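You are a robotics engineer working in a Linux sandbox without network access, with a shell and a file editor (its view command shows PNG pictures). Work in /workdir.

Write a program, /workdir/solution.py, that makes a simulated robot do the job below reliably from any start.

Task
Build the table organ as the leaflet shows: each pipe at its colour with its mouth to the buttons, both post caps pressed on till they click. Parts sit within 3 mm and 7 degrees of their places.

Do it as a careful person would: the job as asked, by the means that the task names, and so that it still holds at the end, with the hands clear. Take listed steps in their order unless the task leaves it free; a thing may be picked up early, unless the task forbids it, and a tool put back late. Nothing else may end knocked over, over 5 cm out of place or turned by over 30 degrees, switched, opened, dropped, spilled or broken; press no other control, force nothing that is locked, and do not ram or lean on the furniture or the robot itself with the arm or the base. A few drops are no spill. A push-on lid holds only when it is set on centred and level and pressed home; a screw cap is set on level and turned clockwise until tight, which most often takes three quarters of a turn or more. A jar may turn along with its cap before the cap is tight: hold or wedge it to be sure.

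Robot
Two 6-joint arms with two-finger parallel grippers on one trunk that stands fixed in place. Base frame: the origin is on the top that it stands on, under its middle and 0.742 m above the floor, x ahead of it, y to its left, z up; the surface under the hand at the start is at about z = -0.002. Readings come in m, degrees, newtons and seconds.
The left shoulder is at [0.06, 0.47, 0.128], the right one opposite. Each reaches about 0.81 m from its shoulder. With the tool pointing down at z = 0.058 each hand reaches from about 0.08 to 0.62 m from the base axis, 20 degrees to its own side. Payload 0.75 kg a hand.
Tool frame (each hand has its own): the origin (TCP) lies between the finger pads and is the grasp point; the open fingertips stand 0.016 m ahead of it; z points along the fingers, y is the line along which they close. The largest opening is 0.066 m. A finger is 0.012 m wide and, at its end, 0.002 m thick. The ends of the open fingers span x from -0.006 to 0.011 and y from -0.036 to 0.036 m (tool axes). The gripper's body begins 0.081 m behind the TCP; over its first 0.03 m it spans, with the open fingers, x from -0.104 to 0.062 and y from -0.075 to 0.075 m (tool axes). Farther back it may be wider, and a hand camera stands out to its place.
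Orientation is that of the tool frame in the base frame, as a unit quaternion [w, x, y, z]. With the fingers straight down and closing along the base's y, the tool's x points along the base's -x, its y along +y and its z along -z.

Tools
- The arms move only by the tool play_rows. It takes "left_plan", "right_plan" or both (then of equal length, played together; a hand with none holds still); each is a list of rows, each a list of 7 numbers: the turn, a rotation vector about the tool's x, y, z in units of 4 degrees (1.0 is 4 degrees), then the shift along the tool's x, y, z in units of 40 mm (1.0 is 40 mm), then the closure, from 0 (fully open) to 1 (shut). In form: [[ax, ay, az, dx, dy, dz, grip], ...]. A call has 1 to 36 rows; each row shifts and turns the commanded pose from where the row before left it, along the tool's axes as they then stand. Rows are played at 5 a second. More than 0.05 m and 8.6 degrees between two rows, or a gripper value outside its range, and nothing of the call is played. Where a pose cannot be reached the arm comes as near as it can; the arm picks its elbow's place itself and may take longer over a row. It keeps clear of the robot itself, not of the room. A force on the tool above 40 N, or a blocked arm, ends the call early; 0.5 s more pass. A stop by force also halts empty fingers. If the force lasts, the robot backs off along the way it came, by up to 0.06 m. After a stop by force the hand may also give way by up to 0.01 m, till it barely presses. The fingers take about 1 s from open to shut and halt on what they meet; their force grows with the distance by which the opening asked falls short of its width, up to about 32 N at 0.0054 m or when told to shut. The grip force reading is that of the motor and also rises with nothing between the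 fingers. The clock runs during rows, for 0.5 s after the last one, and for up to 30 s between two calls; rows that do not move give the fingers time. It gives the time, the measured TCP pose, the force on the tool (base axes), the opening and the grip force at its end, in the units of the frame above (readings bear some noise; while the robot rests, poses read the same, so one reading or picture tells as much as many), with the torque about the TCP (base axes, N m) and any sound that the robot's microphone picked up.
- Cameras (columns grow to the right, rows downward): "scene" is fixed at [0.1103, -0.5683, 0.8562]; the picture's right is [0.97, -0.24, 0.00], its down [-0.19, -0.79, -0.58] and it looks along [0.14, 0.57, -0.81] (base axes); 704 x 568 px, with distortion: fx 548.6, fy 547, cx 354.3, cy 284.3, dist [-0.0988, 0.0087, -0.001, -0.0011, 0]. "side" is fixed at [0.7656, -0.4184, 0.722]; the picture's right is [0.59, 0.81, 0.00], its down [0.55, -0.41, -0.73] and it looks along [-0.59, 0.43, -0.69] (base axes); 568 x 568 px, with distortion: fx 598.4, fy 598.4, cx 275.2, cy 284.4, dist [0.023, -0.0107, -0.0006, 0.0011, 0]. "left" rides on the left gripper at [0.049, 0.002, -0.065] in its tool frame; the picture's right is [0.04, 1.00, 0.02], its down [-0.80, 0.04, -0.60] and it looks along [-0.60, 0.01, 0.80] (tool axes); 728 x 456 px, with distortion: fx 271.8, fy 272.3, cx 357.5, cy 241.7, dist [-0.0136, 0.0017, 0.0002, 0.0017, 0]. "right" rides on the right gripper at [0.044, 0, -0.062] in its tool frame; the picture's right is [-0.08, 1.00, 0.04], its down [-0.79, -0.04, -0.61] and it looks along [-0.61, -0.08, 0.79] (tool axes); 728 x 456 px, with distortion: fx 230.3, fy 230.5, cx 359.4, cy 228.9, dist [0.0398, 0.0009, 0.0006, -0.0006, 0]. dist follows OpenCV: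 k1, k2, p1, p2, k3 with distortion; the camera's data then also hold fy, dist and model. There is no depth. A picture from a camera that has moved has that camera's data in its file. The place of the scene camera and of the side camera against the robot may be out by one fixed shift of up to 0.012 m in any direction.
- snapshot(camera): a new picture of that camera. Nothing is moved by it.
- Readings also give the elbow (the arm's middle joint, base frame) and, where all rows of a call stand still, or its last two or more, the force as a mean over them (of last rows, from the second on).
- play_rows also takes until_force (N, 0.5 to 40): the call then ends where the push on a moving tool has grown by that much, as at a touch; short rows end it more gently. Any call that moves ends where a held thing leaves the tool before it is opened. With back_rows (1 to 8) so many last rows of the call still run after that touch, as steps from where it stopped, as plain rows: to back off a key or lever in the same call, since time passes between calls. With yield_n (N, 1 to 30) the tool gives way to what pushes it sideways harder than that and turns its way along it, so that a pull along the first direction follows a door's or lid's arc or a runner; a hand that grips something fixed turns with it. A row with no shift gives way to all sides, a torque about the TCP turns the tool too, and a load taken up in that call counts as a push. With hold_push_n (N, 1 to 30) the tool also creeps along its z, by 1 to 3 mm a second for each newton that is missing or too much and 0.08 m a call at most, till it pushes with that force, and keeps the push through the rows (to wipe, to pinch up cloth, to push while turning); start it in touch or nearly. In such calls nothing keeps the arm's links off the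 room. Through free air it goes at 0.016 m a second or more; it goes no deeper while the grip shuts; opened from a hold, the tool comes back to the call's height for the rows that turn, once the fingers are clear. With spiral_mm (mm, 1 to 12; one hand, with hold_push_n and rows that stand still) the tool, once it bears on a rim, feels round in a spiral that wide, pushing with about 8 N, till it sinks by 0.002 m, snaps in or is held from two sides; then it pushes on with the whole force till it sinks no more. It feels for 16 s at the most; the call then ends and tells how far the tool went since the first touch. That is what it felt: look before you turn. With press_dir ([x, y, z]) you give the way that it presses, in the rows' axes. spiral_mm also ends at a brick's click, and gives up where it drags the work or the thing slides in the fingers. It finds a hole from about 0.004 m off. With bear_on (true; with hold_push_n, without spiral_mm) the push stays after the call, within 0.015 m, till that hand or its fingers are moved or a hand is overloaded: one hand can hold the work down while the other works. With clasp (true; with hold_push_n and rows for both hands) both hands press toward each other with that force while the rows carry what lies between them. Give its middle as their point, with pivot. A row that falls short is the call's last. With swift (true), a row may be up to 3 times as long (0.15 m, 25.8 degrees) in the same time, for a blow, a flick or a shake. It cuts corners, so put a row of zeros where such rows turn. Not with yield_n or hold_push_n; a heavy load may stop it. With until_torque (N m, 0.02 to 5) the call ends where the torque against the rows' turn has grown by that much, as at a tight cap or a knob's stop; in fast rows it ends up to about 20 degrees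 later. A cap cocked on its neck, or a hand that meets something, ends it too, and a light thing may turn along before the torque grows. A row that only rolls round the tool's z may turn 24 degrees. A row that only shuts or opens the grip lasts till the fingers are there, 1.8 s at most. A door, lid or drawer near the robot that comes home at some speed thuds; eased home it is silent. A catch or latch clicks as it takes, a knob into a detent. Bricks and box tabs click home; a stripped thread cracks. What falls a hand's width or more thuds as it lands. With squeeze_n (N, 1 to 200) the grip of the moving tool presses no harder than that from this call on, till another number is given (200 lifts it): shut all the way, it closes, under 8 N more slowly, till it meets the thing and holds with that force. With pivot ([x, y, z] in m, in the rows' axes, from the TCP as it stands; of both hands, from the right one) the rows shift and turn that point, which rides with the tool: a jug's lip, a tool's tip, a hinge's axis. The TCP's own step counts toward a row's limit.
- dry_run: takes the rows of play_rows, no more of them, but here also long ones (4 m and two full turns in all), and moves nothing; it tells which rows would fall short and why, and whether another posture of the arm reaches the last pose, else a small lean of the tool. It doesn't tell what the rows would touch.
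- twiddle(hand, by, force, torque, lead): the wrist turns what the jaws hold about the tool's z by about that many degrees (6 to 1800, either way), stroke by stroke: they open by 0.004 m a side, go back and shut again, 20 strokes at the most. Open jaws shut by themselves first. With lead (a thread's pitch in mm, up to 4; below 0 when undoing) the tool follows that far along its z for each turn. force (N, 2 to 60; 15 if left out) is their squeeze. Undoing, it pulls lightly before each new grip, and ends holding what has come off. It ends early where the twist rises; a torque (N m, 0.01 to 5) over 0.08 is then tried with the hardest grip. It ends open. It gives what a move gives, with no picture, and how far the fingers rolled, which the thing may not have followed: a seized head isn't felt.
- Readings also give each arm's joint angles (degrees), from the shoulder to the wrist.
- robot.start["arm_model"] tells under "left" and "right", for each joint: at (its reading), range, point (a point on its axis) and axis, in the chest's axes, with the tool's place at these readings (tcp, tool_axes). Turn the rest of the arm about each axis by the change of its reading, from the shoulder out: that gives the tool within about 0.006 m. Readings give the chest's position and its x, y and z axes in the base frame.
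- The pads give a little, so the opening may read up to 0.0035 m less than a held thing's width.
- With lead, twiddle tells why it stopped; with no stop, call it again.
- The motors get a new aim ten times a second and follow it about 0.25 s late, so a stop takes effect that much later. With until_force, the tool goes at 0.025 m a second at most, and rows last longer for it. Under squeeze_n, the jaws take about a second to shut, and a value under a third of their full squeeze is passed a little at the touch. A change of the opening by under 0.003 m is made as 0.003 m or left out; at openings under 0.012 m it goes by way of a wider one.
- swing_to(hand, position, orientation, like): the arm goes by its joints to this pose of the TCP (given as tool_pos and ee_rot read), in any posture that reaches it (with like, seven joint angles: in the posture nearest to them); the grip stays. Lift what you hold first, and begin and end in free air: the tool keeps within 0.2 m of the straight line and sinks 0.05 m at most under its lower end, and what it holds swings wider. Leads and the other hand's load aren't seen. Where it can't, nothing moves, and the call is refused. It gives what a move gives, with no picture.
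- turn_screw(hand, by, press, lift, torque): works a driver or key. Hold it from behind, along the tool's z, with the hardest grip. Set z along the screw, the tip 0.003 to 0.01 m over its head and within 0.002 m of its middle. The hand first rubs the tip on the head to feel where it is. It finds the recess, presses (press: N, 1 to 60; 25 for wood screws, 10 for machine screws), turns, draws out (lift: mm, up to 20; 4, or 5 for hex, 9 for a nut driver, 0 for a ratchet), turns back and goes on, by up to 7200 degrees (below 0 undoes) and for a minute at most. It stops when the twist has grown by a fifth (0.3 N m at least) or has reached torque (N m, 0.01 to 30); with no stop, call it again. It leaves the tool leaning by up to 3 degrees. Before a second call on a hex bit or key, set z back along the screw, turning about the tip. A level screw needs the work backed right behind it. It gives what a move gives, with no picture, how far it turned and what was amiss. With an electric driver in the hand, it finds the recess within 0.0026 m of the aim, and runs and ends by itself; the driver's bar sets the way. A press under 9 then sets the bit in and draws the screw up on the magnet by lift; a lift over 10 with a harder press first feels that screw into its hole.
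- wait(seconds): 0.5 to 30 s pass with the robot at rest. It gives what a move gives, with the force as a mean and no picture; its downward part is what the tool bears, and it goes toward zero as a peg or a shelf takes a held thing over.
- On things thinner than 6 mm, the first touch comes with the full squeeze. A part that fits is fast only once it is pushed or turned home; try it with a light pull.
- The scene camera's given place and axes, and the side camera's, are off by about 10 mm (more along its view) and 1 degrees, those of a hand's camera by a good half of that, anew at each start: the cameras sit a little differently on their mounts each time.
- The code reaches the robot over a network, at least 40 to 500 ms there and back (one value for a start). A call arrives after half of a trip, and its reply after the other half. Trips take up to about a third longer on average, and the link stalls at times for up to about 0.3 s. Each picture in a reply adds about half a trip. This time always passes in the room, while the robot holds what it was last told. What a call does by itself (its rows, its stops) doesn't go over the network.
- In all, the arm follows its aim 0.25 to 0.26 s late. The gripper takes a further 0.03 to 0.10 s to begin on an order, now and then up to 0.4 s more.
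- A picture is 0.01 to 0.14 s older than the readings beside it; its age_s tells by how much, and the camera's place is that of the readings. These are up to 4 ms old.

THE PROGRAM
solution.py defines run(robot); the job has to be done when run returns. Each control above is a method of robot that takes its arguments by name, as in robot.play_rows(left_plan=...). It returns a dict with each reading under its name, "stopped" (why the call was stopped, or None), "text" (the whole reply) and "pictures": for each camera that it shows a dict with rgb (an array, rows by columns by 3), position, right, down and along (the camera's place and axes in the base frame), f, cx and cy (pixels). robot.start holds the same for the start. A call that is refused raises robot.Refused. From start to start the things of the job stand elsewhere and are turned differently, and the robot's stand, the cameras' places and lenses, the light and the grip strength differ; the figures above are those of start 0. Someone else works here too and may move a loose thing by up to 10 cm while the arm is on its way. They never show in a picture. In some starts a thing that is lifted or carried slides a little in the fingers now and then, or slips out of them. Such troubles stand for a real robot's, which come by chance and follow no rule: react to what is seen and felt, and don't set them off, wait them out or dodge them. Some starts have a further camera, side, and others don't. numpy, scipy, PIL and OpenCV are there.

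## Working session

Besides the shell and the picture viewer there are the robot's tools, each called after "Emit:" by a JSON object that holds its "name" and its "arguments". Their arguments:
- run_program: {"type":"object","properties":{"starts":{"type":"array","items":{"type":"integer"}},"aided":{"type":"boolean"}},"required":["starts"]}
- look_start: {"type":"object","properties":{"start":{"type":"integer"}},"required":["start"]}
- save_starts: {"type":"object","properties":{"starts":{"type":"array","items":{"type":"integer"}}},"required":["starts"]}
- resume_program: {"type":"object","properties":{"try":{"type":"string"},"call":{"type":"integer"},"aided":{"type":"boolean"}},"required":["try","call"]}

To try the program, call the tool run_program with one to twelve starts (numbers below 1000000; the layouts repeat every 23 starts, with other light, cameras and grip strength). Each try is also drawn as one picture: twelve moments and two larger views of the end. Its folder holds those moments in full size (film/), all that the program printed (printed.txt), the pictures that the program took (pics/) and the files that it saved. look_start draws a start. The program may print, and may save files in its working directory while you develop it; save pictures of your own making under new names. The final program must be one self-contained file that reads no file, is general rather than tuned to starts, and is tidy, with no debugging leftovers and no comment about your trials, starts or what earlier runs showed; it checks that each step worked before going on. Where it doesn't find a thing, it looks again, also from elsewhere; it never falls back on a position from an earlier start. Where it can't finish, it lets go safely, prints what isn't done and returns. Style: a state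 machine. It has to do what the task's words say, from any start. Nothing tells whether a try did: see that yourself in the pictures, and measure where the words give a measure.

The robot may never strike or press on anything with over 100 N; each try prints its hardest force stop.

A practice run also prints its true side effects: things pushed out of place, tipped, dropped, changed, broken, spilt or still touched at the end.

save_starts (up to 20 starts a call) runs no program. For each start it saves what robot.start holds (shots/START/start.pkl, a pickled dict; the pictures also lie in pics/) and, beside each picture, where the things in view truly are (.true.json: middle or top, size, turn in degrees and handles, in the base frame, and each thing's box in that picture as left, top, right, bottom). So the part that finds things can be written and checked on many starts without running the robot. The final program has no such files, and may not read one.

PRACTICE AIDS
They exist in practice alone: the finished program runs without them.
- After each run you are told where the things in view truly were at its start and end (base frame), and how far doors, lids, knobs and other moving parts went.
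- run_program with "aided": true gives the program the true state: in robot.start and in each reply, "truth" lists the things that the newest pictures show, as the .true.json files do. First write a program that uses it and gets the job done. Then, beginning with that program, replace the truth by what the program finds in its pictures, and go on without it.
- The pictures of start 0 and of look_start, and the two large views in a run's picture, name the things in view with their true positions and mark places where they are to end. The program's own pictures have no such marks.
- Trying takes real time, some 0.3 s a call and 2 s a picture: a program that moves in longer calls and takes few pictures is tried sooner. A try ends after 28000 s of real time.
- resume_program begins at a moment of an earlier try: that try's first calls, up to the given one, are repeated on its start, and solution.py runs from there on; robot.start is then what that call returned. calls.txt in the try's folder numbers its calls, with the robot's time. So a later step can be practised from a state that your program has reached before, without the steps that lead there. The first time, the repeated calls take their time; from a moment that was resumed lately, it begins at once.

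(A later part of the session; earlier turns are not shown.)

```bash
cd /workdir; cat src/50_view.py src/55_calibration.py src/60_fit.py
```

```text
# ---------------------------------------------------------------- pictures

class View:
    """A picture of a hand's camera, with the robot's posture at that moment."""

    def __init__(self, arm, picture, scene):
        self.arm, self.scene, self.rgb = arm, scene, np.ascontiguousarray(picture["rgb"], np.uint8)
        self.focal = np.array([picture["f"], picture.get("fy", picture["f"])])
        self.centre = np.array([picture["cx"], picture["cy"]]) - 0.5
        self.distortion = np.array(picture.get("dist", np.zeros(5)), float)
        self.read_joints, self.read_pose = arm.read_joints, camera_pose(picture)
        self.relocate()
        solids = [solid for each in scene.arms for solid in each.solids()]
        self.robot = [solid for solid in solids if Obstacles([solid]).gaps(self.eye[None])[0] > 9]
        self.limbs = Obstacles(self.robot)

    def relocate(self):
        self.pose = self.arm.correction(self.read_joints) @ self.read_pose @ self.arm.mount_fix
        self.eye = self.pose[:3, 3]

    def depth(self, points):
        return (points - self.eye) @ self.pose[:3, 2]

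    def flatten(self, points):
        local = (points - self.eye) @ self.pose[:3, :3]
        return local[..., :2] / np.maximum(local[..., 2:], 2.0)

    def project(self, points):
        flat = self.flatten(points)
        x, y = flat[..., 0], flat[..., 1]
        k1, k2, p1, p2, k3 = self.distortion
        r = np.minimum(x * x + y * y, 4.5)
        gain = 1 + r * (k1 + r * (k2 + r * k3)) + np.clip(2 * (p1 * y + p2 * x), -0.1, 0.1)
        return np.stack([x * gain + p2 * r, y * gain + p1 * r], -1) * self.focal + self.centre

    def rays(self, pixels):
        seen = ((np.array(pixels, float) - self.centre) / self.focal).reshape(-1, 1, 2)
        flat = cv2.undistortPointsIter(seen, np.eye(3), self.distortion, None, None, (3, 30, 1e-8))[:, 0]
        return unit(np.c_[flat, np.ones(len(flat))] @ self.pose[:3, :3].T)

    def on_level(self, pixels, height):
        rays = self.rays(pixels)
        return self.eye + rays * (height - self.eye[2]) / np.minimum(rays[:, 2:], -1e-3)

    def frames(self, pixels, border=3):
        return np.all((pixels > border) & (pixels < np.array(self.rgb.shape[1::-1]) - 1 - border), -1)

    def sample(self, image, pixels):
        """The image's values at these pixels; it may be finer than the picture."""
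        zoom = image.shape[0] / self.rgb.shape[0]
        grid = ((np.clip(pixels, -9, 9999) + 0.5) * zoom - 0.5).astype(np.float32).reshape(len(pixels), -1, 2)
        values = cv2.remap(image, grid, None, cv2.INTER_LINEAR, borderMode=cv2.BORDER_REPLICATE)
        return values.reshape(pixels.shape[:-1] + image.shape[2:]).astype(np.float32)

    @cached_property
    def unmasked(self):
        """One where the picture does not show the robot."""
        mask = np.ones(self.rgb.shape[:2], np.uint8)
        for solid in self.robot:
            points = skin(solid, 5 if norm(solid - self.eye).min() < 100 else 60)
            points = points[self.depth(points) > 4]
            if len(points) > 2:
                cv2.fillConvexPoly(mask, cv2.convexHull(self.project(points).astype(np.int32)), 0)
        return cv2.erode(mask, np.ones((7, 7), np.uint8))

    @cached_property
    def slopes(self):
        """The colours, and their change to the right and downward."""
        image = blurred(self.rgb, 0.7) + 18
        return image, cv2.Sobel(image, -1, 1, 0, scale=1 / 8), cv2.Sobel(image, -1, 0, 1, scale=1 / 8)

    @cached_property
    def grain(self):
        """How strong an edge has to be to stand out."""
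        image, right, _ = self.slopes
        return 0.02 + 2 * np.median(norm(right / image)[self.unmasked > 0])

    @cached_property
    def edge_distances(self):
        """For each of twelve directions, the distance to the next such edge in quarter pixels."""
        image, right, down = self.slopes
        slope = np.sqrt(np.square((right + 1j * down) / blurred(image, 2)).sum(-1)) * (100 / self.grain)
        edges = cv2.Canny(slope.real.astype(np.int16), slope.imag.astype(np.int16), 80, 150, L2gradient=True)
        angles = 2 * np.angle(slope)
        bare = [(edges == 0) | (np.cos(angles - n * np.pi / 6) < 0.75) for n in range(12)]
        return np.array([np.minimum(4 * cv2.distanceTransform(mask.astype(np.uint8), cv2.DIST_L2, 3), 255)
                         for mask in bare], np.uint8)

    def edge_offsets(self, pixels, normals, reach):
        """How far along its normal the edge lies from each pixel; nan where there is none."""
        steps = np.arange(-reach - 1, reach + 1.1, 0.5)
        lines = pixels[:, None] + steps[:, None] * normals[:, None]
        image, right, down = (self.sample(layer, lines) for layer in self.slopes)
        strengths = norm((right * normals[:, None, :1] + down * normals[:, None, 1:]) / image.mean(1, keepdims=True))
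        middle, before, after = strengths[:, 2:-2], strengths[:, :-4], strengths[:, 4:]
        peaks = (middle >= np.maximum(strengths[:, 1:-3], strengths[:, 3:-1])) & (middle > 0.7 * self.grain)
        best = np.arange(len(pixels)), (peaks * np.sqrt(middle) / (1 + (1.5 * steps[2:-2] / reach) ** 2)).argmax(1)
        fine = np.clip((after - before) / np.maximum(4 * middle - 2 * before - 2 * after, 1e-6), -0.5, 0.5)
        return np.where(peaks, steps[2:-2] + fine, np.nan)[best]

    @cached_property
    def colours(self):
        """For each colour of the camera's palette and for brass, where the picture at half size has it."""
        tints = tint(cv2.resize(blurred(self.rgb, 0.8), None, fx=0.5, fy=0.5))
        palette = {name: np.median(samples, 0) for name, samples in self.arm.palette.items()}
        nearest = np.argmin([np.minimum(norm(tints - tint(0.95 * colour)), norm(tints - tint(0.55 * colour)))
                             for colour in palette.values()], 0)
        brown, yellow = tint(palette["chest"])[1:], tint(palette["yellow"])[1:]
        gold = (tints[..., 1:] - brown) @ (yellow - brown) / norm(yellow - brown) ** 2
        around = cv2.morphologyEx(blurred(gold, 2), cv2.MORPH_OPEN, np.ones((35, 35)))
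        brass = (gold > np.maximum(around + 0.2, 0.3)) & (tints[..., 1] > yellow[0] - 0.1)
        return {"brass": brass, **{name: nearest == n for n, name in enumerate(palette)}}

    def mask(self, colour):
        """One where the picture at half size has this colour, leaving out the robot and the chest's strip."""
        mask = np.float32(self.colours[colour])
        strip = carry(self.scene.chest, self.scene.scale * STRIP)
        if (self.depth(strip) > 15).any():
            outline = cv2.convexHull((self.project(strip[self.depth(strip) > 15]) / 2).astype(np.int32))
            cv2.fillConvexPoly(mask, outline, 0)
        return mask * cv2.resize(self.unmasked, mask.shape[::-1])

    def shows(self, points, screens):
        """Which points are in the picture and hidden by neither the screens nor the robot."""
        return (self.frames(self.project(points), 5) & (self.depth(points) > 15)
                & ~screens.hide(self.eye, points, -0.6) & ~self.limbs.hide(self.eye, points, 1.0))

    def plan(self, frame, xs, ys):
        """The picture laid onto the plane of a frame, and where it is valid."""
        grid = np.stack([*np.meshgrid(xs, ys, indexing="ij"), np.zeros((len(xs), len(ys)))], -1)
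        pixels = self.project(carry(frame, grid))
        return self.sample(self.rgb, pixels), self.sample(self.unmasked, pixels) * self.frames(pixels)


def blurred(image, sigma):
    return cv2.GaussianBlur(np.asarray(image, np.float32), (0, 0), sigma)


def tint(colours):
    """Colours in terms that hang little on the strength of the light."""
    return np.log(np.float32(colours) + 12) @ np.float32([(0, 1.25, 0), (0.2, -1.25, -1), (0, 0, 1)])


def relief(colours, valid, sigma):
    """The fine detail of a plan, free of the light's colour and strength."""
    logs, valid = np.log(colours + 12), valid[..., None]
    level = blurred(logs * valid, sigma) / (blurred(valid, sigma)[..., None] + 1e-4)
    return (logs - level) * valid


def best_match(detail, pattern):
    """Where the middle of a pattern fits a plan's detail best, and how well."""
    products = cv2.matchTemplate(detail, pattern, cv2.TM_CCORR)
    energy = cv2.matchTemplate(detail * detail, (pattern != 0).astype(np.float32), cv2.TM_CCORR)
    own = np.square(pattern).sum()
    scores = products / np.sqrt(own * np.maximum(energy, 0.25 * own))
    corner = np.unravel_index(scores.argmax(), scores.shape)
    return scores[corner], np.array(corner) + (np.array(pattern.shape[:2]) - 1) / 2


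def dark_spots(channel, size=25):
    """The middles of the small, compact, dark spots of a picture."""
    grey = blurred(channel, 0.6)
    around = cv2.morphologyEx(grey, cv2.MORPH_CLOSE, cv2.getStructuringElement(cv2.MORPH_ELLIPSE, (size, size)))
    ratio = grey / (around + 1)
    count, labels, stats, _ = cv2.connectedComponentsWithStats(((ratio < 0.72) & (around > 35)).astype(np.uint8))
    spots = []
    for n in range(1, count):
        left, top, width, height, area = stats[n]
        if 6 < area < size * size and area > 0.45 * width * height and max(width, height) < 3 * min(width, height):
            window = np.s_[top:top + height, left:left + width]
            weights = np.clip(0.72 - ratio[window], 0, 0.15) * (labels[window] == n)
            spots.append((np.mgrid[window] * weights).sum((1, 2))[::-1] / weights.sum())
    return np.array(spots).reshape(-1, 2)
# ---------------------------------------------------------------- calibration on the chest

class Calibration:
    """Finds the chest, and from its holes the arms' joint offsets and the cameras' mounts."""

    XS, YS = np.arange(-88, 12.1, 2.0), np.arange(-126, 126.1, 2.0)

    def __init__(self, scene):
        self.scene, self.sightings, self.order = scene, [], None
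        x, y = np.meshgrid(self.XS, self.YS, indexing="ij")
        beside = np.abs(y[..., None] - SLOTS).min(-1)
        drawing = np.full(x.shape + (3,), (150, 85, 45), np.float32)
        drawing[(np.abs(x - STRIP_ROW) < 9.5) & (np.abs(y) < 120)] = 200
        drawing[(np.hypot(x, beside) < 4.5) | (np.hypot(x - BUTTON_ROW, beside) < 3.3)] = (45, 25, 15)
        drawing[(np.abs(x - STRIP_ROW) < 7) & (beside < 12)] = (135, 125, 115)
        self.pattern = relief(blurred(drawing, 0.6), np.ones(x.shape, np.float32), 6)

    def count(self, arm):
        return sum(view.arm is arm for view, _, _ in self.sightings)

    def search(self, view):
        """The chest's frame and scale as they appear in this view, and how well they fit."""
        scene = self.scene
        if scene.chest is None:
            guess, reach, yaws, scales = pose((380, 0, 45)), 230, np.arange(-30, 31, 2.5), np.arange(0.84, 1.1, 0.03)
        elif self.count(view.arm) < 6:
            guess, reach, yaws = scene.chest, 70, np.arange(-10, 11, 2)
            scales = scene.scale * np.arange(0.88, 1.13, 0.03)
        else:
            guess, reach, yaws, scales = scene.chest, 12, (-1.5, 0, 1.5), [scene.scale]
        xs, ys = (np.arange(axis[0] - reach, axis[-1] + reach + 1, 2.0) for axis in (self.XS, self.YS))
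        found = []
        for yaw, scale in itertools.product(yaws, scales):
            frame = guess @ turn(yaw * DEG * Z)
            score, cell = best_match(relief(*view.plan(frame, scale * xs, scale * ys), 6), self.pattern)
            shift = 2 * cell + (xs[0] - self.XS.mean(), ys[0])
            found.append((score, frame @ pose([*(scale * shift), 0]), scale))
        return max(found, key=lambda entry: entry[0])

    def add(self, view):
        """Takes the holes seen in a view into the calibration; tells whether there were enough."""
        score, frame, scale = self.search(view)
        spots = dark_spots(view.rgb[..., 0])
        if score < 0.3 or len(spots) < 6:
            return False
        spots = spots[view.frames(spots, 12) & (view.sample(view.unmasked, spots) > 0.5)]
        if len(spots) < 6:
            return False
        places = carry(inverse(frame), view.on_level(spots, frame[2, 3])) / scale
        distances = norm(CHEST_HOLES[:, None] - places)
        holes = np.flatnonzero(distances.min(1) < 7)
        nearest = distances.argmin(1)[holes]
        while len(holes) >= 6:
            terms = np.c_[CHEST_HOLES[holes, :2], np.ones(len(holes))]
            misses = norm(terms @ np.linalg.lstsq(terms, places[nearest], rcond=None)[0] - places[nearest])
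            if misses.max() < 2:
                break
            holes, nearest = np.delete(holes, misses.argmax()), np.delete(nearest, misses.argmax())
        needed = 13 if self.scene.chest is None else 9 if self.count(view.arm) < 6 else 6
        if len(holes) < needed or self.scene.chest is None and np.ptp(holes % 8) < 7:
            return False
        if self.scene.chest is None:
            self.scene.chest, self.scene.scale = frame, scale
        self.sightings.append((view, holes, spots[nearest]))
        self.adjust()
        if self.order is None:
            self.read_strip(view)
        self.sample_colours(view)
        return True

    def read_strip(self, view):
        """Reads which colour the chest's strip gives to which slot."""
        scene = self.scene
        colours, valid = view.plan(scene.chest, scene.scale * self.XS, scene.scale * self.YS)
        self.pattern = relief(colours, valid, 6)
        rows = colours[np.abs(self.XS - STRIP_ROW) < 5]
        seen = tint([np.median(rows[:, np.abs(np.abs(self.YS - y) - 8.5) < 2], (0, 1)) for y in SLOTS])
        named = tint([colour for _, colour in PIPES.values()])
        self.order = [list(PIPES)[n] for n in linear_sum_assignment(norm(seen[:, None] - named) ** 2)[1]]

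    def sample_colours(self, view):
        """Notes how the kit's colours come out in this camera."""
        spots = [(name, STRIP_ROW, y + side * 9, 0) for name, y in zip(self.order, SLOTS) for side in (-1, 1)]
        for side in (-1, 1):
            spots += [("chest", -17, side * 60, 0), ("mat", -115, side * 170, MAT_LEVEL),
                      ("mat", -20, side * 190, MAT_LEVEL), ("wood", -76, side * 232, MAT_LEVEL + 14)]
        points = np.array([self.scene.at(*spot[1:]) for spot in spots])
        colours = view.sample(view.rgb, view.project(points))
        for n in np.flatnonzero(view.shows(points, Obstacles(self.scene.fixtures()))):
            view.arm.palette.setdefault(spots[n][0], []).append(colours[n])

    def misses(self):
        holes = carry(self.scene.chest, self.scene.scale * CHEST_HOLES)
        return [view.project(holes[seen]) - pixels for view, seen, pixels in self.sightings]

    def adjust(self):
        """Fits chest, joint offsets and camera mounts to all sightings at once."""
        scene = self.scene
        spreads = np.r_[200, 200, 12, 0.5, 0.04,
                        np.tile([0.05, 0.03, 0.03, 0.06, 0.03, 0.05] + [4.0] * 3 + [0.007] * 3, 2)]
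        usual = np.r_[380, 0, 45, 0, 0.96, np.zeros(24)]

        def residuals(scaled):
            values = usual + scaled * spreads
            scene.chest, scene.scale = pose(values[:3], spin_z(values[3])), values[4]
            for arm, own in zip(scene.arms, values[5:].reshape(2, 2, 6)):
                arm.offsets, arm.mount_error = own
            for view, _, _ in self.sightings:
                view.relocate()
            misses = np.vstack(self.misses()).ravel() / 0.35
            return np.r_[misses / (1 + misses ** 2 / 4) ** 0.25, scaled]

        now = np.r_[scene.chest[:3, 3], turn_of(scene.chest)[2], scene.scale,
                    np.ravel([(arm.offsets, arm.mount_error) for arm in scene.arms])]
        residuals(least_squares(residuals, (now - usual) / spreads, max_nfev=30, ftol=1e-4).x)
# ---------------------------------------------------------------- fitting shapes to pictures

class Fit:
    """Fits a shape to the edges in a view. The guess may be off by a twist in the pivot frame."""

    def __init__(self, shape, guess, pivot, spreads, view, screens):
        self.shape, self.guess, self.pivot, self.spreads = shape, guess, pivot, spreads
        self.view, self.screens = view, screens
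        self.change, self.support, self.count, self.covariance = np.zeros(6), 0.0, 0, np.diag(spreads ** 2)

    @property
    def motion(self):
        return self.pivot @ twist(self.change * self.spreads) @ inverse(self.pivot)

    @property
    def pose(self):
        return self.motion @ self.guess

    def outline(self):
        """The pixels of the shape's edges, their normals, their motion as the pose changes, and their variances."""
        view, axes = self.view, self.pivot[:3, :3].T[:, None]
        points, ways = self.shape.edges(self.pose, view.eye)
        shown = view.shows(points, self.screens)
        points, pixels = points[shown], view.project(points[shown])
        along = unit(view.project(points + 0.01 * ways[shown]) - pixels)
        motions = np.concatenate([axes + 0 * points, np.cross(axes, points - carry(self.motion, self.pivot[:3, 3]))])
        shifts = view.project(points + 1e-3 * motions * self.spreads[:, None, None]) - pixels
        return pixels, along[:, ::-1] * (1, -1), 1e3 * shifts, 0.4 + (0.35 * view.focal[0] / view.depth(points)) ** 2

    def search(self, rng, trials=500):
        """Finds the pose roughly, by ever narrower random trials."""
        scatter, distances = np.eye(6), self.view.edge_distances
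        for _ in range(5):
            pixels, normals, shifts, _ = self.outline()
            if len(pixels) < 6:
                break
            steps = np.vstack([np.zeros(6), rng.normal(size=(trials, 6)) @ np.linalg.cholesky(scatter).T])
            some = rng.permutation(len(pixels))[:150]
            moves = np.tensordot(steps, shifts[:, some], 1)
            cells = (pixels[some] + 0.5 + moves).astype(int)
            directions = np.round(np.arctan2(normals[some, 1], normals[some, 0]) * 12 / np.pi).astype(int) % 12
            index = np.ravel_multi_index((directions, cells[..., 1], cells[..., 0]), distances.shape, "clip")
            merits = 1 / (1 + (np.arange(256) / (4 + 1.2 * np.abs((moves[:50] * normals[some]).sum(-1)).mean())) ** 2)
            scores = merits[distances.ravel()[index]].mean(1) - 0.004 * np.square(self.change + steps).sum(1)
            best = steps[np.argsort(-scores)[:20]]
            self.change = self.change + best[0]
            scatter = 0.1 * scatter + 0.45 * (best - best[0]).T @ (best - best[0]) / len(best)
        return self

    def refine(self):
        """Settles the pose on the nearest edges; support is the share of the outline that they bear out."""
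        for reach in (3, 2, 1.5, 1.5):
            pixels, normals, shifts, variances = self.outline()
            self.support, self.count = 0.0, len(pixels)
            if self.count < 6:
                break
            offsets, step = self.view.edge_offsets(pixels, normals, reach), np.zeros(6)
            seen = np.isfinite(offsets)
            terms, offsets = (shifts * normals).sum(-1).T[seen], offsets[seen]
            for width in np.geomspace(0.8 * reach, 0.4 * reach, 4):
                weights = (1 + ((offsets - terms @ step) / width) ** 2) ** -1.5 / variances[seen]
                firmness = terms.T * weights @ terms + np.eye(6)
                step = np.linalg.solve(firmness, terms.T * weights @ offsets - self.change)
            self.change = self.change + step
            self.support = np.exp(-np.square(offsets - terms @ step)).sum() / (self.count + 6)
            self.covariance = np.linalg.inv(firmness) * np.outer(self.spreads, self.spreads)
        return self


def sight(shape, guess, pivot, spreads, view, screens, rng):
    """The best of several fits, of which one starts right from the guess."""
    fits = [Fit(shape, guess, pivot, spreads, view, screens) for _ in range(4)]
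    for fit in fits[1:]:
        fit.search(rng)
    return max((fit.refine() for fit in fits), key=lambda fit: fit.support - 0.006 * fit.change @ fit.change)
```

```bash
cd /workdir; cat src/65_find.py src/70_crew.py src/75_plan.py
```

```text
# ---------------------------------------------------------------- finding loose parts

BLOB_SIZES = 1.4 * 1.5 ** np.arange(7)
FIELD = np.array([(-400, -560, -60), (200, 560, 200)])


def plausible(scene, part, points, screens, upright):
    """Whether the badge of a part at rest can be at these points."""
    local, gaps = carry(inverse(scene.chest), points), screens.gaps(points)
    inside = np.all((local > FIELD[0]) & (local < FIELD[1]), 1) & (gaps > 4)
    inside &= (local[:, 0] < 100 * scene.scale) | (np.abs(local[:, 1]) > 330 * scene.scale)
    if upright:
        return inside & (np.abs(points[:, 2] - scene.ground(points) - part.badge[2]) < (8 if part.round else 15))
    return inside & (gaps < (15 if part.round else 90))


def badge_places(scene, part, views, screens, upright):
    """Places where the views agree on a patch of the part's colour and size, the likeliest first."""
    layers, points = [], [np.zeros((1, 3))]
    for view in views:
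        mask = view.mask(part.colour)
        for badge in scene.badges_like(part):
            if view.depth(badge) > 30:
                radius = int(7 * view.focal[0] / view.depth(badge))
                cv2.circle(mask, (view.project(badge) / 2).astype(int).tolist(), radius, 0, -1)
        layers.append(np.array([blurred(mask, size) - blurred(mask, 2.2 * size) for size in BLOB_SIZES]))
        best = layers[-1].max(0)
        peaks = np.argwhere((best == cv2.dilate(best, np.ones((9, 9)))) & (best > 0.15))
        if len(peaks):
            rays = view.rays(2 * peaks[np.argsort(-best[tuple(peaks.T)])[:25], ::-1] + 0.5)
            points.append(np.vstack(view.eye + np.geomspace(50, 520, 160)[:, None, None] * rays))
    points = np.vstack(points)
    points = points[plausible(scene, part, points, screens, upright)]
    sums, counts = np.zeros(len(points)), np.ones(len(points))
    for view, layer in zip(views, layers):
        shown = view.shows(points, screens) & (norm(points - view.eye) < 520)
        columns, rows = (view.project(points[shown]) / 2 + 0.25).astype(int).T
        sizes = 2.6 * view.focal[0] / view.depth(points[shown])
        sums[shown] += layer[np.abs(np.log(sizes[:, None] / BLOB_SIZES)).argmin(1), rows, columns]
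        counts[shown] += 1
    scores = sums / counts
    while len(scores) and scores.max() > 0.12:
        point = points[scores.argmax()]
        yield point
        scores[norm(points - point) < 20] = 0


def resting_poses(scene, part, badge, upright):
    """The ways in which a part can stand, or else lie, with its badge at this place."""
    azimuths = np.arange(0, 360, 12 if part.kind == "pipe" else 30) * DEG + turn_of(scene.chest)[2]
    height, leans = badge[2] - scene.ground(badge), []
    if -14 < height - part.badge[2] < 18:
        leans += [(azimuth, 0.0) for azimuth in (azimuths[:8] if part.kind == "pipe" else [0.0])]
    if not upright and part.round:
        leans += [(0.0, np.pi)] + [(azimuth, (90 if part.kind == "cap" else 85) * DEG) for azimuth in azimuths]
    if not upright and part.kind == "pipe" and height < 90:
        for azimuth in azimuths:
            rise = badge[2] - 8 - scene.ground(badge - 0.7 * part.badge[2] * heading(azimuth))
            leans.append((azimuth, np.pi / 2))
            if abs(rise) > 12:
                leans.append((azimuth, np.arccos(min(rise / part.badge[2], 1))))
    return [pose(badge, spin_z(azimuth) @ spin_y(lean)) @ pose(-part.badge) for azimuth, lean in leans]


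def tumbled_poses(scene, part, view):
    """The ways in which a small part can rest with its badge where it is expected in this view."""
    badge = carry(part.pose, part.badge)
    levels = scene.ground(badge) + np.array([part.shape.width / 2, part.badge[2]])[:1 if part.kind == "cap" else 2]
    badges = [badge] + [view.on_level(view.project(badge), level)[0] for level in levels if abs(level - badge[2]) > 4]
    return [frame for badge in badges for frame in resting_poses(scene, part, badge, False)]


def rack_poses(scene, part, views):
    """Where the rack's outline fits the views best, lying flat on the mat or on the chest."""
    xs, ys = (np.arange(*FIELD[:, n], 2.5) for n in range(2))
    top, found = part.shape.points[part.shape.points[:, 2] > part.shape.length - 0.1], []
    for level in (MAT_LEVEL + 8, MAT_LEVEL, 0):
        frame = scene.chest @ pose(scene.scale * level * Z)
        plans = [view.plan(frame @ pose(part.shape.length * Z), xs, ys) for view in views]
        edges = sum(valid * np.minimum(norm(np.dstack(np.gradient(np.log(colours + 12), axis=(0, 1)))), 0.25)
                    for colours, valid in plans) / (0.5 + sum(valid for _, valid in plans))
        edges = blurred(edges, 0.5) - blurred(edges, 3)
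        for yaw in np.arange(-90, 90, 2) * DEG:
            cells = np.round((top @ spin_z(yaw).T)[:, :2] / 2.5).astype(int)
            half = np.abs(cells).max(0) + 4
            drawing = np.zeros(2 * half + 1)
            drawing[tuple((cells + half).T)] = 0.2
            score, cell = best_match(edges, blurred(drawing, 0.8) - blurred(drawing, 3))
            found.append((score, frame @ pose((*(FIELD[0, :2] + 2.5 * cell), 0), spin_z(yaw))))
    return [guess for _, guess in sorted(found, key=lambda entry: -entry[0])[:5]]


def nearest_views(views, points, screens, count=3):
    shares = [view.shows(points, screens).mean() / norm(view.eye - points.mean(0)) for view in views]
    return [views[n] for n in np.argsort(shares)[::-1][:count] if shares[n] > 0]


def coloured_share(part, frame, views, screens):
    """How much of the part's badge has the part's colour in these views."""
    if part.kind == "rack":
        return 0.5
    points = carry(frame, part.badge + skin(column(8 if part.kind == "pipe" else 4, (-4, 4)), 4))
    seen = [view.sample(view.mask(part.colour), view.project(points))[view.shows(points, screens)] for view in views]
    return np.concatenate([[0.0], *seen]).mean()


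def convincing(part, frame, support, views, screens):
    if support < part.sure - (0.07 if part.round else 0.15):
        return False
    share = coloured_share(part, frame, views, screens)
    return share > 0.2 and support + 0.2 * share > 0.58


def best_fit(part, guesses, views, screens, rng):
    """The best of the guesses as the first view shows it, and its support in all of them."""
    def fitted(guess, view):
        spreads = leeway(3.5, 7 if part.kind == "cap" else 4)
        return Fit(part.shape, guess, pose(carry(guess, part.badge)), spreads, view, screens).search(rng).refine()

    fits = sorted((fitted(guess, view) for guess in guesses for view in views[:1]), key=lambda fit: -fit.support)
    rated = []
    for fit in fits[:5]:
        each = [fit] + [fitted(fit.pose, view) for view in views[1:]]
        rated.append((fit.pose, np.average([one.support for one in each], weights=[one.count + 1 for one in each])))
    return max(rated, key=lambda entry: entry[1], default=(None, 0.0))


def candidates(scene, part, views, screens, upright):
    """Places where the part may be, each with the poses that it may have there."""
    if part.kind == "rack":
        guesses = rack_poses(scene, part, views)
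        yield carry(guesses[0], part.shape.skin), guesses
        return
    badges = itertools.islice(badge_places(scene, part, views, screens, upright), 15 if upright else 6)
    if part.kind == "pipe":
        tops = [scene.at(x, y, MAT_LEVEL) + part.badge for x, y in POCKETS]
        badges = [top for top in tops if coloured_share(part, pose(top - part.badge), views, screens) > 0.15] + list(badges)
    for badge in badges:
        yield badge[None], resting_poses(scene, part, badge, upright)


def detect(scene, part, views, upright, ruled_out, rng):
    """The pose of a loose part that these views show, or None."""
    screens, taken = Obstacles(scene.solids([part])), [*scene.badges_like(part), *ruled_out]
    for points, guesses in candidates(scene, part, views, screens, upright):
        nearest = nearest_views(views, points, screens)
        frame, support = best_fit(part, guesses, nearest, screens, rng)
        if convincing(part, frame, support, nearest, screens):
            body = carry(frame, np.linspace(part.shape.middle, part.badge, 5))
            if screens.gaps(body).mean() > 2 and all(norm(body[-1] - badge) > 17 for badge in taken):
                return frame
    return None


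def mouth_points(scene, frame, face):
    """Three points on a face of a pipe where its mouth would be and three above, and the way that it faces."""
    side = frame @ turn(face * np.pi / 2 * Z)
    points = [(-10, y, MOUTH + z) for z in (0.4, 10) for y in (-3.5, 0, 3.5)]
    return carry(side, scene.scale * np.array(points)), -side[:3, 0]


def over_rim(scene, points):
    """The points, raised a little where the rim of a pocket would only just seem to hide them."""
    return points + np.clip(scene.chest[2, 3] + 2 - points[:, 2:], 0, 9) * Z


def mouth_shade(scene, frame, face, view):
    """How bright the darkest slot near a mouth's place is, against the wood above it and beside it."""
    grid = [[(-10, y, MOUTH + z) for y in (-4, 0, 4, -8.5, 8.5)] for z in range(-9, 12)]
    pixels = view.project(carry(frame @ turn(face * np.pi / 2 * Z), scene.scale * np.array(grid)))
    shades = view.sample(view.rgb, pixels).mean(-1) + 1
    bands = shades[:-2] + shades[1:-1] + shades[2:]
    slots = bands[:-7, :3].max(1)
    return np.min(slots / bands[7:, :3].mean(1) + slots / bands[:-7, 3:].mean(1)) / 2


def note_mouth(scene, part, frame, view, screens):
    """Adds what a view shows of the four faces of a pipe to the votes on where its mouth is."""
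    for face in range(4):
        points, facing = mouth_points(scene, frame, face)
        way = view.eye - points[1]
        if facing @ unit(way) > 0.25 and view.shows(over_rim(scene, points), screens).all():
            weight = facing @ unit(way) * (150 / norm(way)) * (3 if part.carrier else 1)
            vote = weight * np.clip((0.68 - mouth_shade(scene, frame, face, view)) / 0.18, -1, 1)
            part.votes[face] = np.clip(part.votes[face] + vote, -6, 6)
# ---------------------------------------------------------------- moving and looking

class Crew:
    """Both arms at work in the scene."""

    def __init__(self, robot):
        self.link = Link(robot)
        self.link.call("wait", seconds=1.0)
        self.arms = [Arm(self.link, side) for side in ("left", "right")]
        self.scene = Scene(self.arms)
        self.calibration = Calibration(self.scene)
        self.rng = np.random.default_rng(0)

    def margin(self, arm):
        return 17 if self.calibration.count(arm) >= 6 else 50

    def go(self, arm, goal):
        """Takes an arm to a posture; an idle other arm makes way."""
        cargo = carry(arm.load.place, arm.load.shape.skin) if arm.load else None
        other = self.scene.other(arm)
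        if not other.load and arm.gap(goal, arm.opening, Obstacles(other.solids()), cargo) < 12:
            self.park(other)
        for last_try in (bool(other.load), True):
            route = find_route(arm, goal, self.scene.obstacles(arm), cargo, self.margin(arm), self.rng)
            if route:
                return arm.travel(route)
            if not last_try:
                self.park(other)
        raise NoWay(f"no free way for the {arm.side} arm")

    def park(self, arm):
        goal = arm.solve(hand_down((270, arm.sign * 340, 260), -arm.sign * 45 * DEG, 15 * DEG))
        if span(goal, arm.joints) > 40:
            cargo = carry(arm.load.place, arm.load.shape.skin) if arm.load else None
            route = find_route(arm, goal, self.scene.obstacles(arm), cargo, self.margin(arm), self.rng)
            if not route:
                raise NoWay(f"no free way back for the {arm.side} arm")
            arm.travel(route)

    def snap(self, arm):
        return View(arm, self.link.picture(arm.side), self.scene)

    def look(self, arm, points, choices, avoid=(), without=(), enough=0.9):
        """Pictures these points from the best of the choices (cost, direction, distance); gives one view or none."""
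        scene, points, now = self.scene, np.reshape(points, (-1, 3)), arm.joints
        hands = [*avoid, *(scene.other(arm).solids() if scene.other(arm).load else [])]
        screens = Obstacles(scene.solids([arm.load, *without]) + hands)
        obstacles = Obstacles(scene.solids([arm.load]) + scene.keep_out() + hands)
        options = [(cost + span(q, now) / 500, q) for cost, direction, distance in choices
                   for q in viewpoints(arm, points.mean(0), direction, distance)]
        best, least = None, np.inf
        for cost, q in sorted(options, key=lambda option: option[0]):
            if cost >= least:
                break
            if arm.gap(q, WIDEST, obstacles) > 12:
                share = arm.share_seen(q, points, screens)
                cost += 6 * max(0.0, 1 - share / enough)
                if share > 0 and cost < least:
                    best, least = q, cost
        if best is not None:
            with suppress(NoWay):
                self.go(arm, best)
                arm.set_fingers(WIDEST)
                return [self.snap(arm)]
        return []

    def find_chest(self, arm):
        """Looks down from several places until the chest is recognised."""
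        for x, y, pitch in ((300, 55, 10), (270, 40, 3), (330, 90, 14), (260, -30, 14), (300, 170, 10), (220, 30, 0)):
            place = hand_down((x, arm.sign * y, 255), 0, pitch * DEG)
            goal = arm.reach(about(place[:3, 3], -arm.sign * (12 if y > 0 else 25) * DEG * X) @ place)
            if goal is not None:
                self.go(arm, goal)
                if self.calibration.add(self.snap(arm)):
                    return True
        return False

    def study_chest(self, arm, count, distances):
        """Looks at the chest in postures as different as can be."""
        scene = self.scene
        obstacles, screens = scene.obstacles(arm), Obstacles(scene.solids())
        holes = carry(scene.chest, scene.scale * CHEST_HOLES + Z)
        options = [q for azimuth, elevation, distance, y in
                   itertools.product(range(0, 360, 45), (42, 60, 80), distances, (-40, 40))
                   for q in viewpoints(arm, scene.at(-35, y, 0), heading(azimuth * DEG, elevation * DEG), distance)]
        options, weights = np.array(options), np.array([2.5, 1.5, 1.5, 1, 1, 0.7])
        known = [view.read_joints for view, _, _ in self.calibration.sightings if view.arm is arm] or [arm.joints]
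        novelty, chosen = norm((options[:, None] - known) * weights).min(1), []
        while len(chosen) < count and novelty.max() > 0:
            q = options[novelty.argmax()]
            novelty[novelty.argmax()] = 0
            if arm.gap(q, WIDEST, obstacles) > self.margin(arm) + 5 and arm.share_seen(q, holes, screens) > 0.7:
                chosen.append(q)
                novelty = np.minimum(novelty, norm((options - q) * weights))
        while chosen:
            self.go(arm, chosen.pop(int(np.argmin(span(np.array(chosen), arm.joints)))))
            self.calibration.add(self.snap(arm))
# ---------------------------------------------------------------- planning grasps and hand-overs

BEDS = ((0, 8), (150, 0), (-150, 0))


class Grasp:
    """A way for an arm to hold a part: the tool's pose in the part's frame, and the way to it."""

    def __init__(self, arm, part, tool, cost=0.0):
        self.arm, self.tool, self.cost = arm, tool, cost
        points, shut = carry(inverse(tool), part.shape.skin), Obstacles(finger_solids(0))
        self.fits = Obstacles(arm.hand_solids(part.opening)).gaps(points).min() > part.slack / 4
        self.standoff = next((way for way in (28, 38, 50, 65) if shut.gaps(points + way * Z).min() > 9), 80)

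    def way_in(self, frame):
        return [frame @ self.tool @ pose(-share * self.standoff * Z) for share in (1, 0.4, 0)]


def hold_options(part):
    """The heights and pitches at which a part may be held, each with a cost."""
    length = part.shape.length
    if part.kind == "rack":
        return [(length / 2, pitch, abs(abs(pitch) - 25) / 30) for pitch in range(-30, 41, 10)]
    if part.kind == "pipe":
        heights = np.linspace(36, length - 16, int(length / 30) + 1)
        return [(height, sense * pitch, cost + abs(height / length - 0.55)) for height in heights for sense in (-1, 1)
                for pitch, cost in ((15, 0.2), (30, 0), (45, 0), (65, 0.1), (115, 0.2), (140, 0.2))]
    return [(part.badge[2], pitch, abs(pitch) / 60 if part.kind == "cap" else abs(abs(pitch) - 33) / 25 + (pitch < 0) / 3)
            for pitch in range(-135, 136, 15)]


def hold_azimuths(part):
    return {"rack": (90, 270), "pipe": (0, 90, 180, 270)}.get(part.kind, range(0, 360, 30))


def awkwardness(q):
    """A cost that grows toward the joints' limits and the straight wrist."""
    if q is None:
        return np.inf
    return np.exp(-np.minimum(q - JOINT_LOW, JOINT_HIGH - q) / (np.array([8, 8, 10, 8, 12, 6]) * DEG)).sum() * 2


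class Planner:
    """Finds the chain of grasps that brings a part to its seat."""

    def __init__(self, scene, part, seat):
        self.scene, self.part, self.seat = scene, part, seat
        self.obstacles = Obstacles(scene.solids([part]) + scene.keep_out())
        self.held = part.carrier and Grasp(part.carrier, part, inverse(part.place))
        self.layings = lru_cache(None)(self.layings)

    def strain(self, arm, tools, opening, least, reserve=3 * DEG):
        """The cost of taking the tool through these poses; infinite where that cannot be done."""
        postures = [arm.reach(tool, reserve) for tool in tools]
        cost = max(map(awkwardness, postures))
        if cost == np.inf or np.ptp(postures, axis=0).max() > 60 * DEG:
            return np.inf
        room = min(arm.gap(q, opening, self.obstacles) for q in postures)
        return cost + 3 / (room - least + 1.5) if room > least else np.inf

    def pick_cost(self, grasp, frame, lift):
        tools, least = grasp.way_in(frame), self.part.slack / 4 - 6.5
        tools.append(pose(lift * Z) @ tools[-1])
        return self.strain(grasp.arm, tools, self.part.opening, least) + 3 * abs(tools[0][2, 1])

    def setting(self, grasp):
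        """The cost of setting the part in its seat with a grasp, and its best pose there.

        A grasp that is only planned has to leave some room, as it will not come out exactly so.
        """
        options, limits = [], (-3, 0) if grasp is self.held else (-1, 4 * DEG)
        for symmetry in self.part.turns():
            frame = self.seat.frame @ symmetry
            tools = grasp.way_in(frame)
            tools.append(pose(self.seat.clear * Z) @ tools[-1])
            options.append((self.strain(grasp.arm, tools, self.part.ajar, *limits), frame))
        return min(options, key=lambda option: option[0])

    @cached_property
    def beds(self):
        """Poses in which the part can be left free on the mat."""
        part, scene, beds = self.part, self.scene, []
        stances = [np.eye(4)] if part.kind in ("rack", "cap") else []
        if part.kind != "rack":
            stances += [pose(part.shape.width / 2 * Z, spin_y(np.pi / 2) @ spin_z(roll * DEG))
                        @ pose(-part.shape.middle) for roll in hold_azimuths(part)]
        for (y, rise), azimuth, stance in itertools.product(BEDS, range(0, 360, 45), stances):
            frame = pose(scene.at(-158, y, MAT_LEVEL + rise * (not part.round)),
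                         scene.chest[:3, :3] @ spin_z(azimuth * DEG)) @ stance
            if self.obstacles.gaps(carry(frame, part.shape.skin) + 14 * Z).min() > 10:
                beds.append(frame)
        return beds

    def layings(self, grasp):
        """For each bed, the cost of leaving the part there or of taking it from there."""
        costs = np.full(len(self.beds), np.inf)
        for n, frame in enumerate(self.beds):
            _, slope, downward = (frame @ grasp.tool)[2, :3]
            if downward < -0.5 and abs(slope) < 0.27:
                costs[n] = 1 + self.pick_cost(grasp, frame, 35)
        return costs

    def resting(self, giver, taker):
        """The cost of changing the grasp by laying the part down, and its pose there."""
        costs = self.layings(giver) + self.layings(taker)
        return (costs.min(), self.beds[costs.argmin()]) if np.isfinite(costs).any() else (np.inf, None)

    def leaving(self):
        """The pose in which to leave the held part: on a bed, or else touching the mat with the hand pointing down."""
        held, options = self.held, [self.resting(self.held, self.held)]
        points = np.vstack([carry(self.part.place, self.part.shape.corners), finger_skin(WIDEST)])
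        for (y, _), azimuth, pitch in itertools.product(BEDS, range(0, 360, 45), range(-45, 46, 5)):
            tool = hand_down(self.scene.at(-158, y, 0), azimuth * DEG, pitch * DEG)
            lowest = (carry(tool, points)[:, 2] - self.scene.ground(carry(tool, points))).min()
            frame = pose(-lowest * Z) @ tool @ self.part.place
            options.append((100 - 40 * abs(frame[2, 2]) + self.pick_cost(held, frame, 35), frame))
        cost, frame = min(options, key=lambda option: option[0])
        if cost == np.inf:
            raise NoWay(f"no place was found to leave the {self.part.name}")
        return frame

    def pressing(self, rng):
        """The way to set the shut fingertips on top of the part in its seat."""
        part, options = self.part, []
        for arm, azimuth, pitch in itertools.product(self.scene.arms, range(0, 360, 15), (0, -10, 10, -20, 20)):
            touch = Grasp(arm, part, hand_down(part.shape.length * Z, azimuth * DEG, pitch * DEG) @ pose(-TIP))
            cost = self.strain(arm, touch.way_in(self.seat.frame), part.opening, 2)
            options.append((cost + abs(pitch) / 8 + rng.uniform(0, self.seat.steps / 40), touch))
        cost, touch = min(options, key=lambda option: option[0])
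        if cost == np.inf:
            raise NoWay(f"there is no room to press the {self.seat.name}")
        return touch

    def meeting(self, giver, taker):
        """The cost of a hand-over, and the part's pose in it."""
        width, room = self.part.shape.width, np.inf
        for holding, moving in ((giver, taker), (taker, giver)):
            hand = Obstacles(carry(holding.tool, holding.arm.hand_solids(width)))
            for tool in moving.way_in(np.eye(4))[::-1]:
                room = min(room, *(moving.arm.hand_gap(tool, opening, hand) for opening in (self.part.opening, width)))
                if room < 3:
                    return np.inf, None
        across = unit(taker.tool[:3, 2] - giver.tool[:3, 2]) * giver.arm.sign
        axes = spin_z(np.arctan2(across[1], across[0])) @ spin_y(np.arccos(across[2]))[:, [1, 2, 0]]
        middle = inverse(pose((giver.tool + taker.tool)[:3, 3] / 2, axes))
        frames = [pose((x, 0, z), spin_y(spin * DEG)) @ middle
                  for x, z in ((230, 150), (250, 230), (300, 310)) for spin in range(0, 360, 24)]
        costs = [frame[2, 3] / 300 + sum(awkwardness(grasp.arm.reach(frame @ grasp.tool)) for grasp in (giver, taker))
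                 for frame in frames]
        for n in np.argsort(costs)[:np.isfinite(costs).sum()]:
            cost = sum(self.strain(grasp.arm, grasp.way_in(frames[n]), self.part.opening, 15)
                       for grasp in (giver, taker))
            if cost < np.inf and self.obstacles.gaps(carry(frames[n], self.part.shape.skin)).min() > 25:
                return cost / 2 + 8 / room, frames[n]
        return np.inf, None

    def endings(self):
        """All grasps, each with the cost of setting the part with it."""
        part, costs = self.part, {}
        for arm, (height, pitch, cost) in itertools.product(self.scene.arms, hold_options(part)):
            family = [Grasp(arm, part, hand_down(height * Z, azimuth * DEG, pitch * DEG) @ pose(-PAD), cost)
                      for azimuth in hold_azimuths(part)]
            for grasp in family if family[0].fits else ():
                alike = part.kind != "pipe" and family[0] in costs
                costs[grasp] = costs[family[0]] if alike else self.setting(grasp)[0]
        return costs

    def changes(self, giver, taker):
        """The ways that may lead from one grasp to another, each with a guess at its cost."""
        if giver.arm is not taker.arm and not self.part.round:
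            yield self.meeting, 2.0
        if abs(giver.tool[:3, 1] @ taker.tool[:3, 1]) > 0.96:
            yield self.resting, 5.0

    def chain(self):
        """The grasps in their order from the pick or the present one, each with the change that leads to it."""
        part, held, queue, ticket, settled = self.part, self.held, [], itertools.count(), set()
        if held and self.setting(held)[0] < np.inf:
            return [(held, None)]
        endings, lift = self.endings(), self.scene.lift(part)
        onward = min(endings.values(), default=np.inf) + 7

        def offer(cost, chain, guess=0.0):
            ending = endings.get(chain[-1][0], np.inf)
            outlook = cost + guess + (ending if ending < np.inf else onward)
            if outlook < np.inf:
                heapq.heappush(queue, (outlook, next(ticket), cost, chain, guess))

        for grasp in [held] if held else endings:
            offer(0.0 if held else grasp.cost + self.pick_cost(grasp, part.pose, lift), [(grasp, None)])
        trials = 0
        while queue and trials < 12000:
            _, _, cost, chain, guess = heapq.heappop(queue)
            grasp, change = chain[-1]
            if grasp in settled:
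                continue
            if guess:
                trials += 1
                offer(cost + change(chain[-2][0], grasp)[0], chain)
            elif endings.get(grasp, np.inf) < np.inf:
                return chain
            else:
                settled.add(grasp)
                for taker in endings:
                    for change, guess in self.changes(grasp, taker):
                        offer(cost + 5 + taker.cost, [*chain, (taker, change)], guess)
        raise NoWay(f"no way was found to bring the {part.name} to its seat")
```

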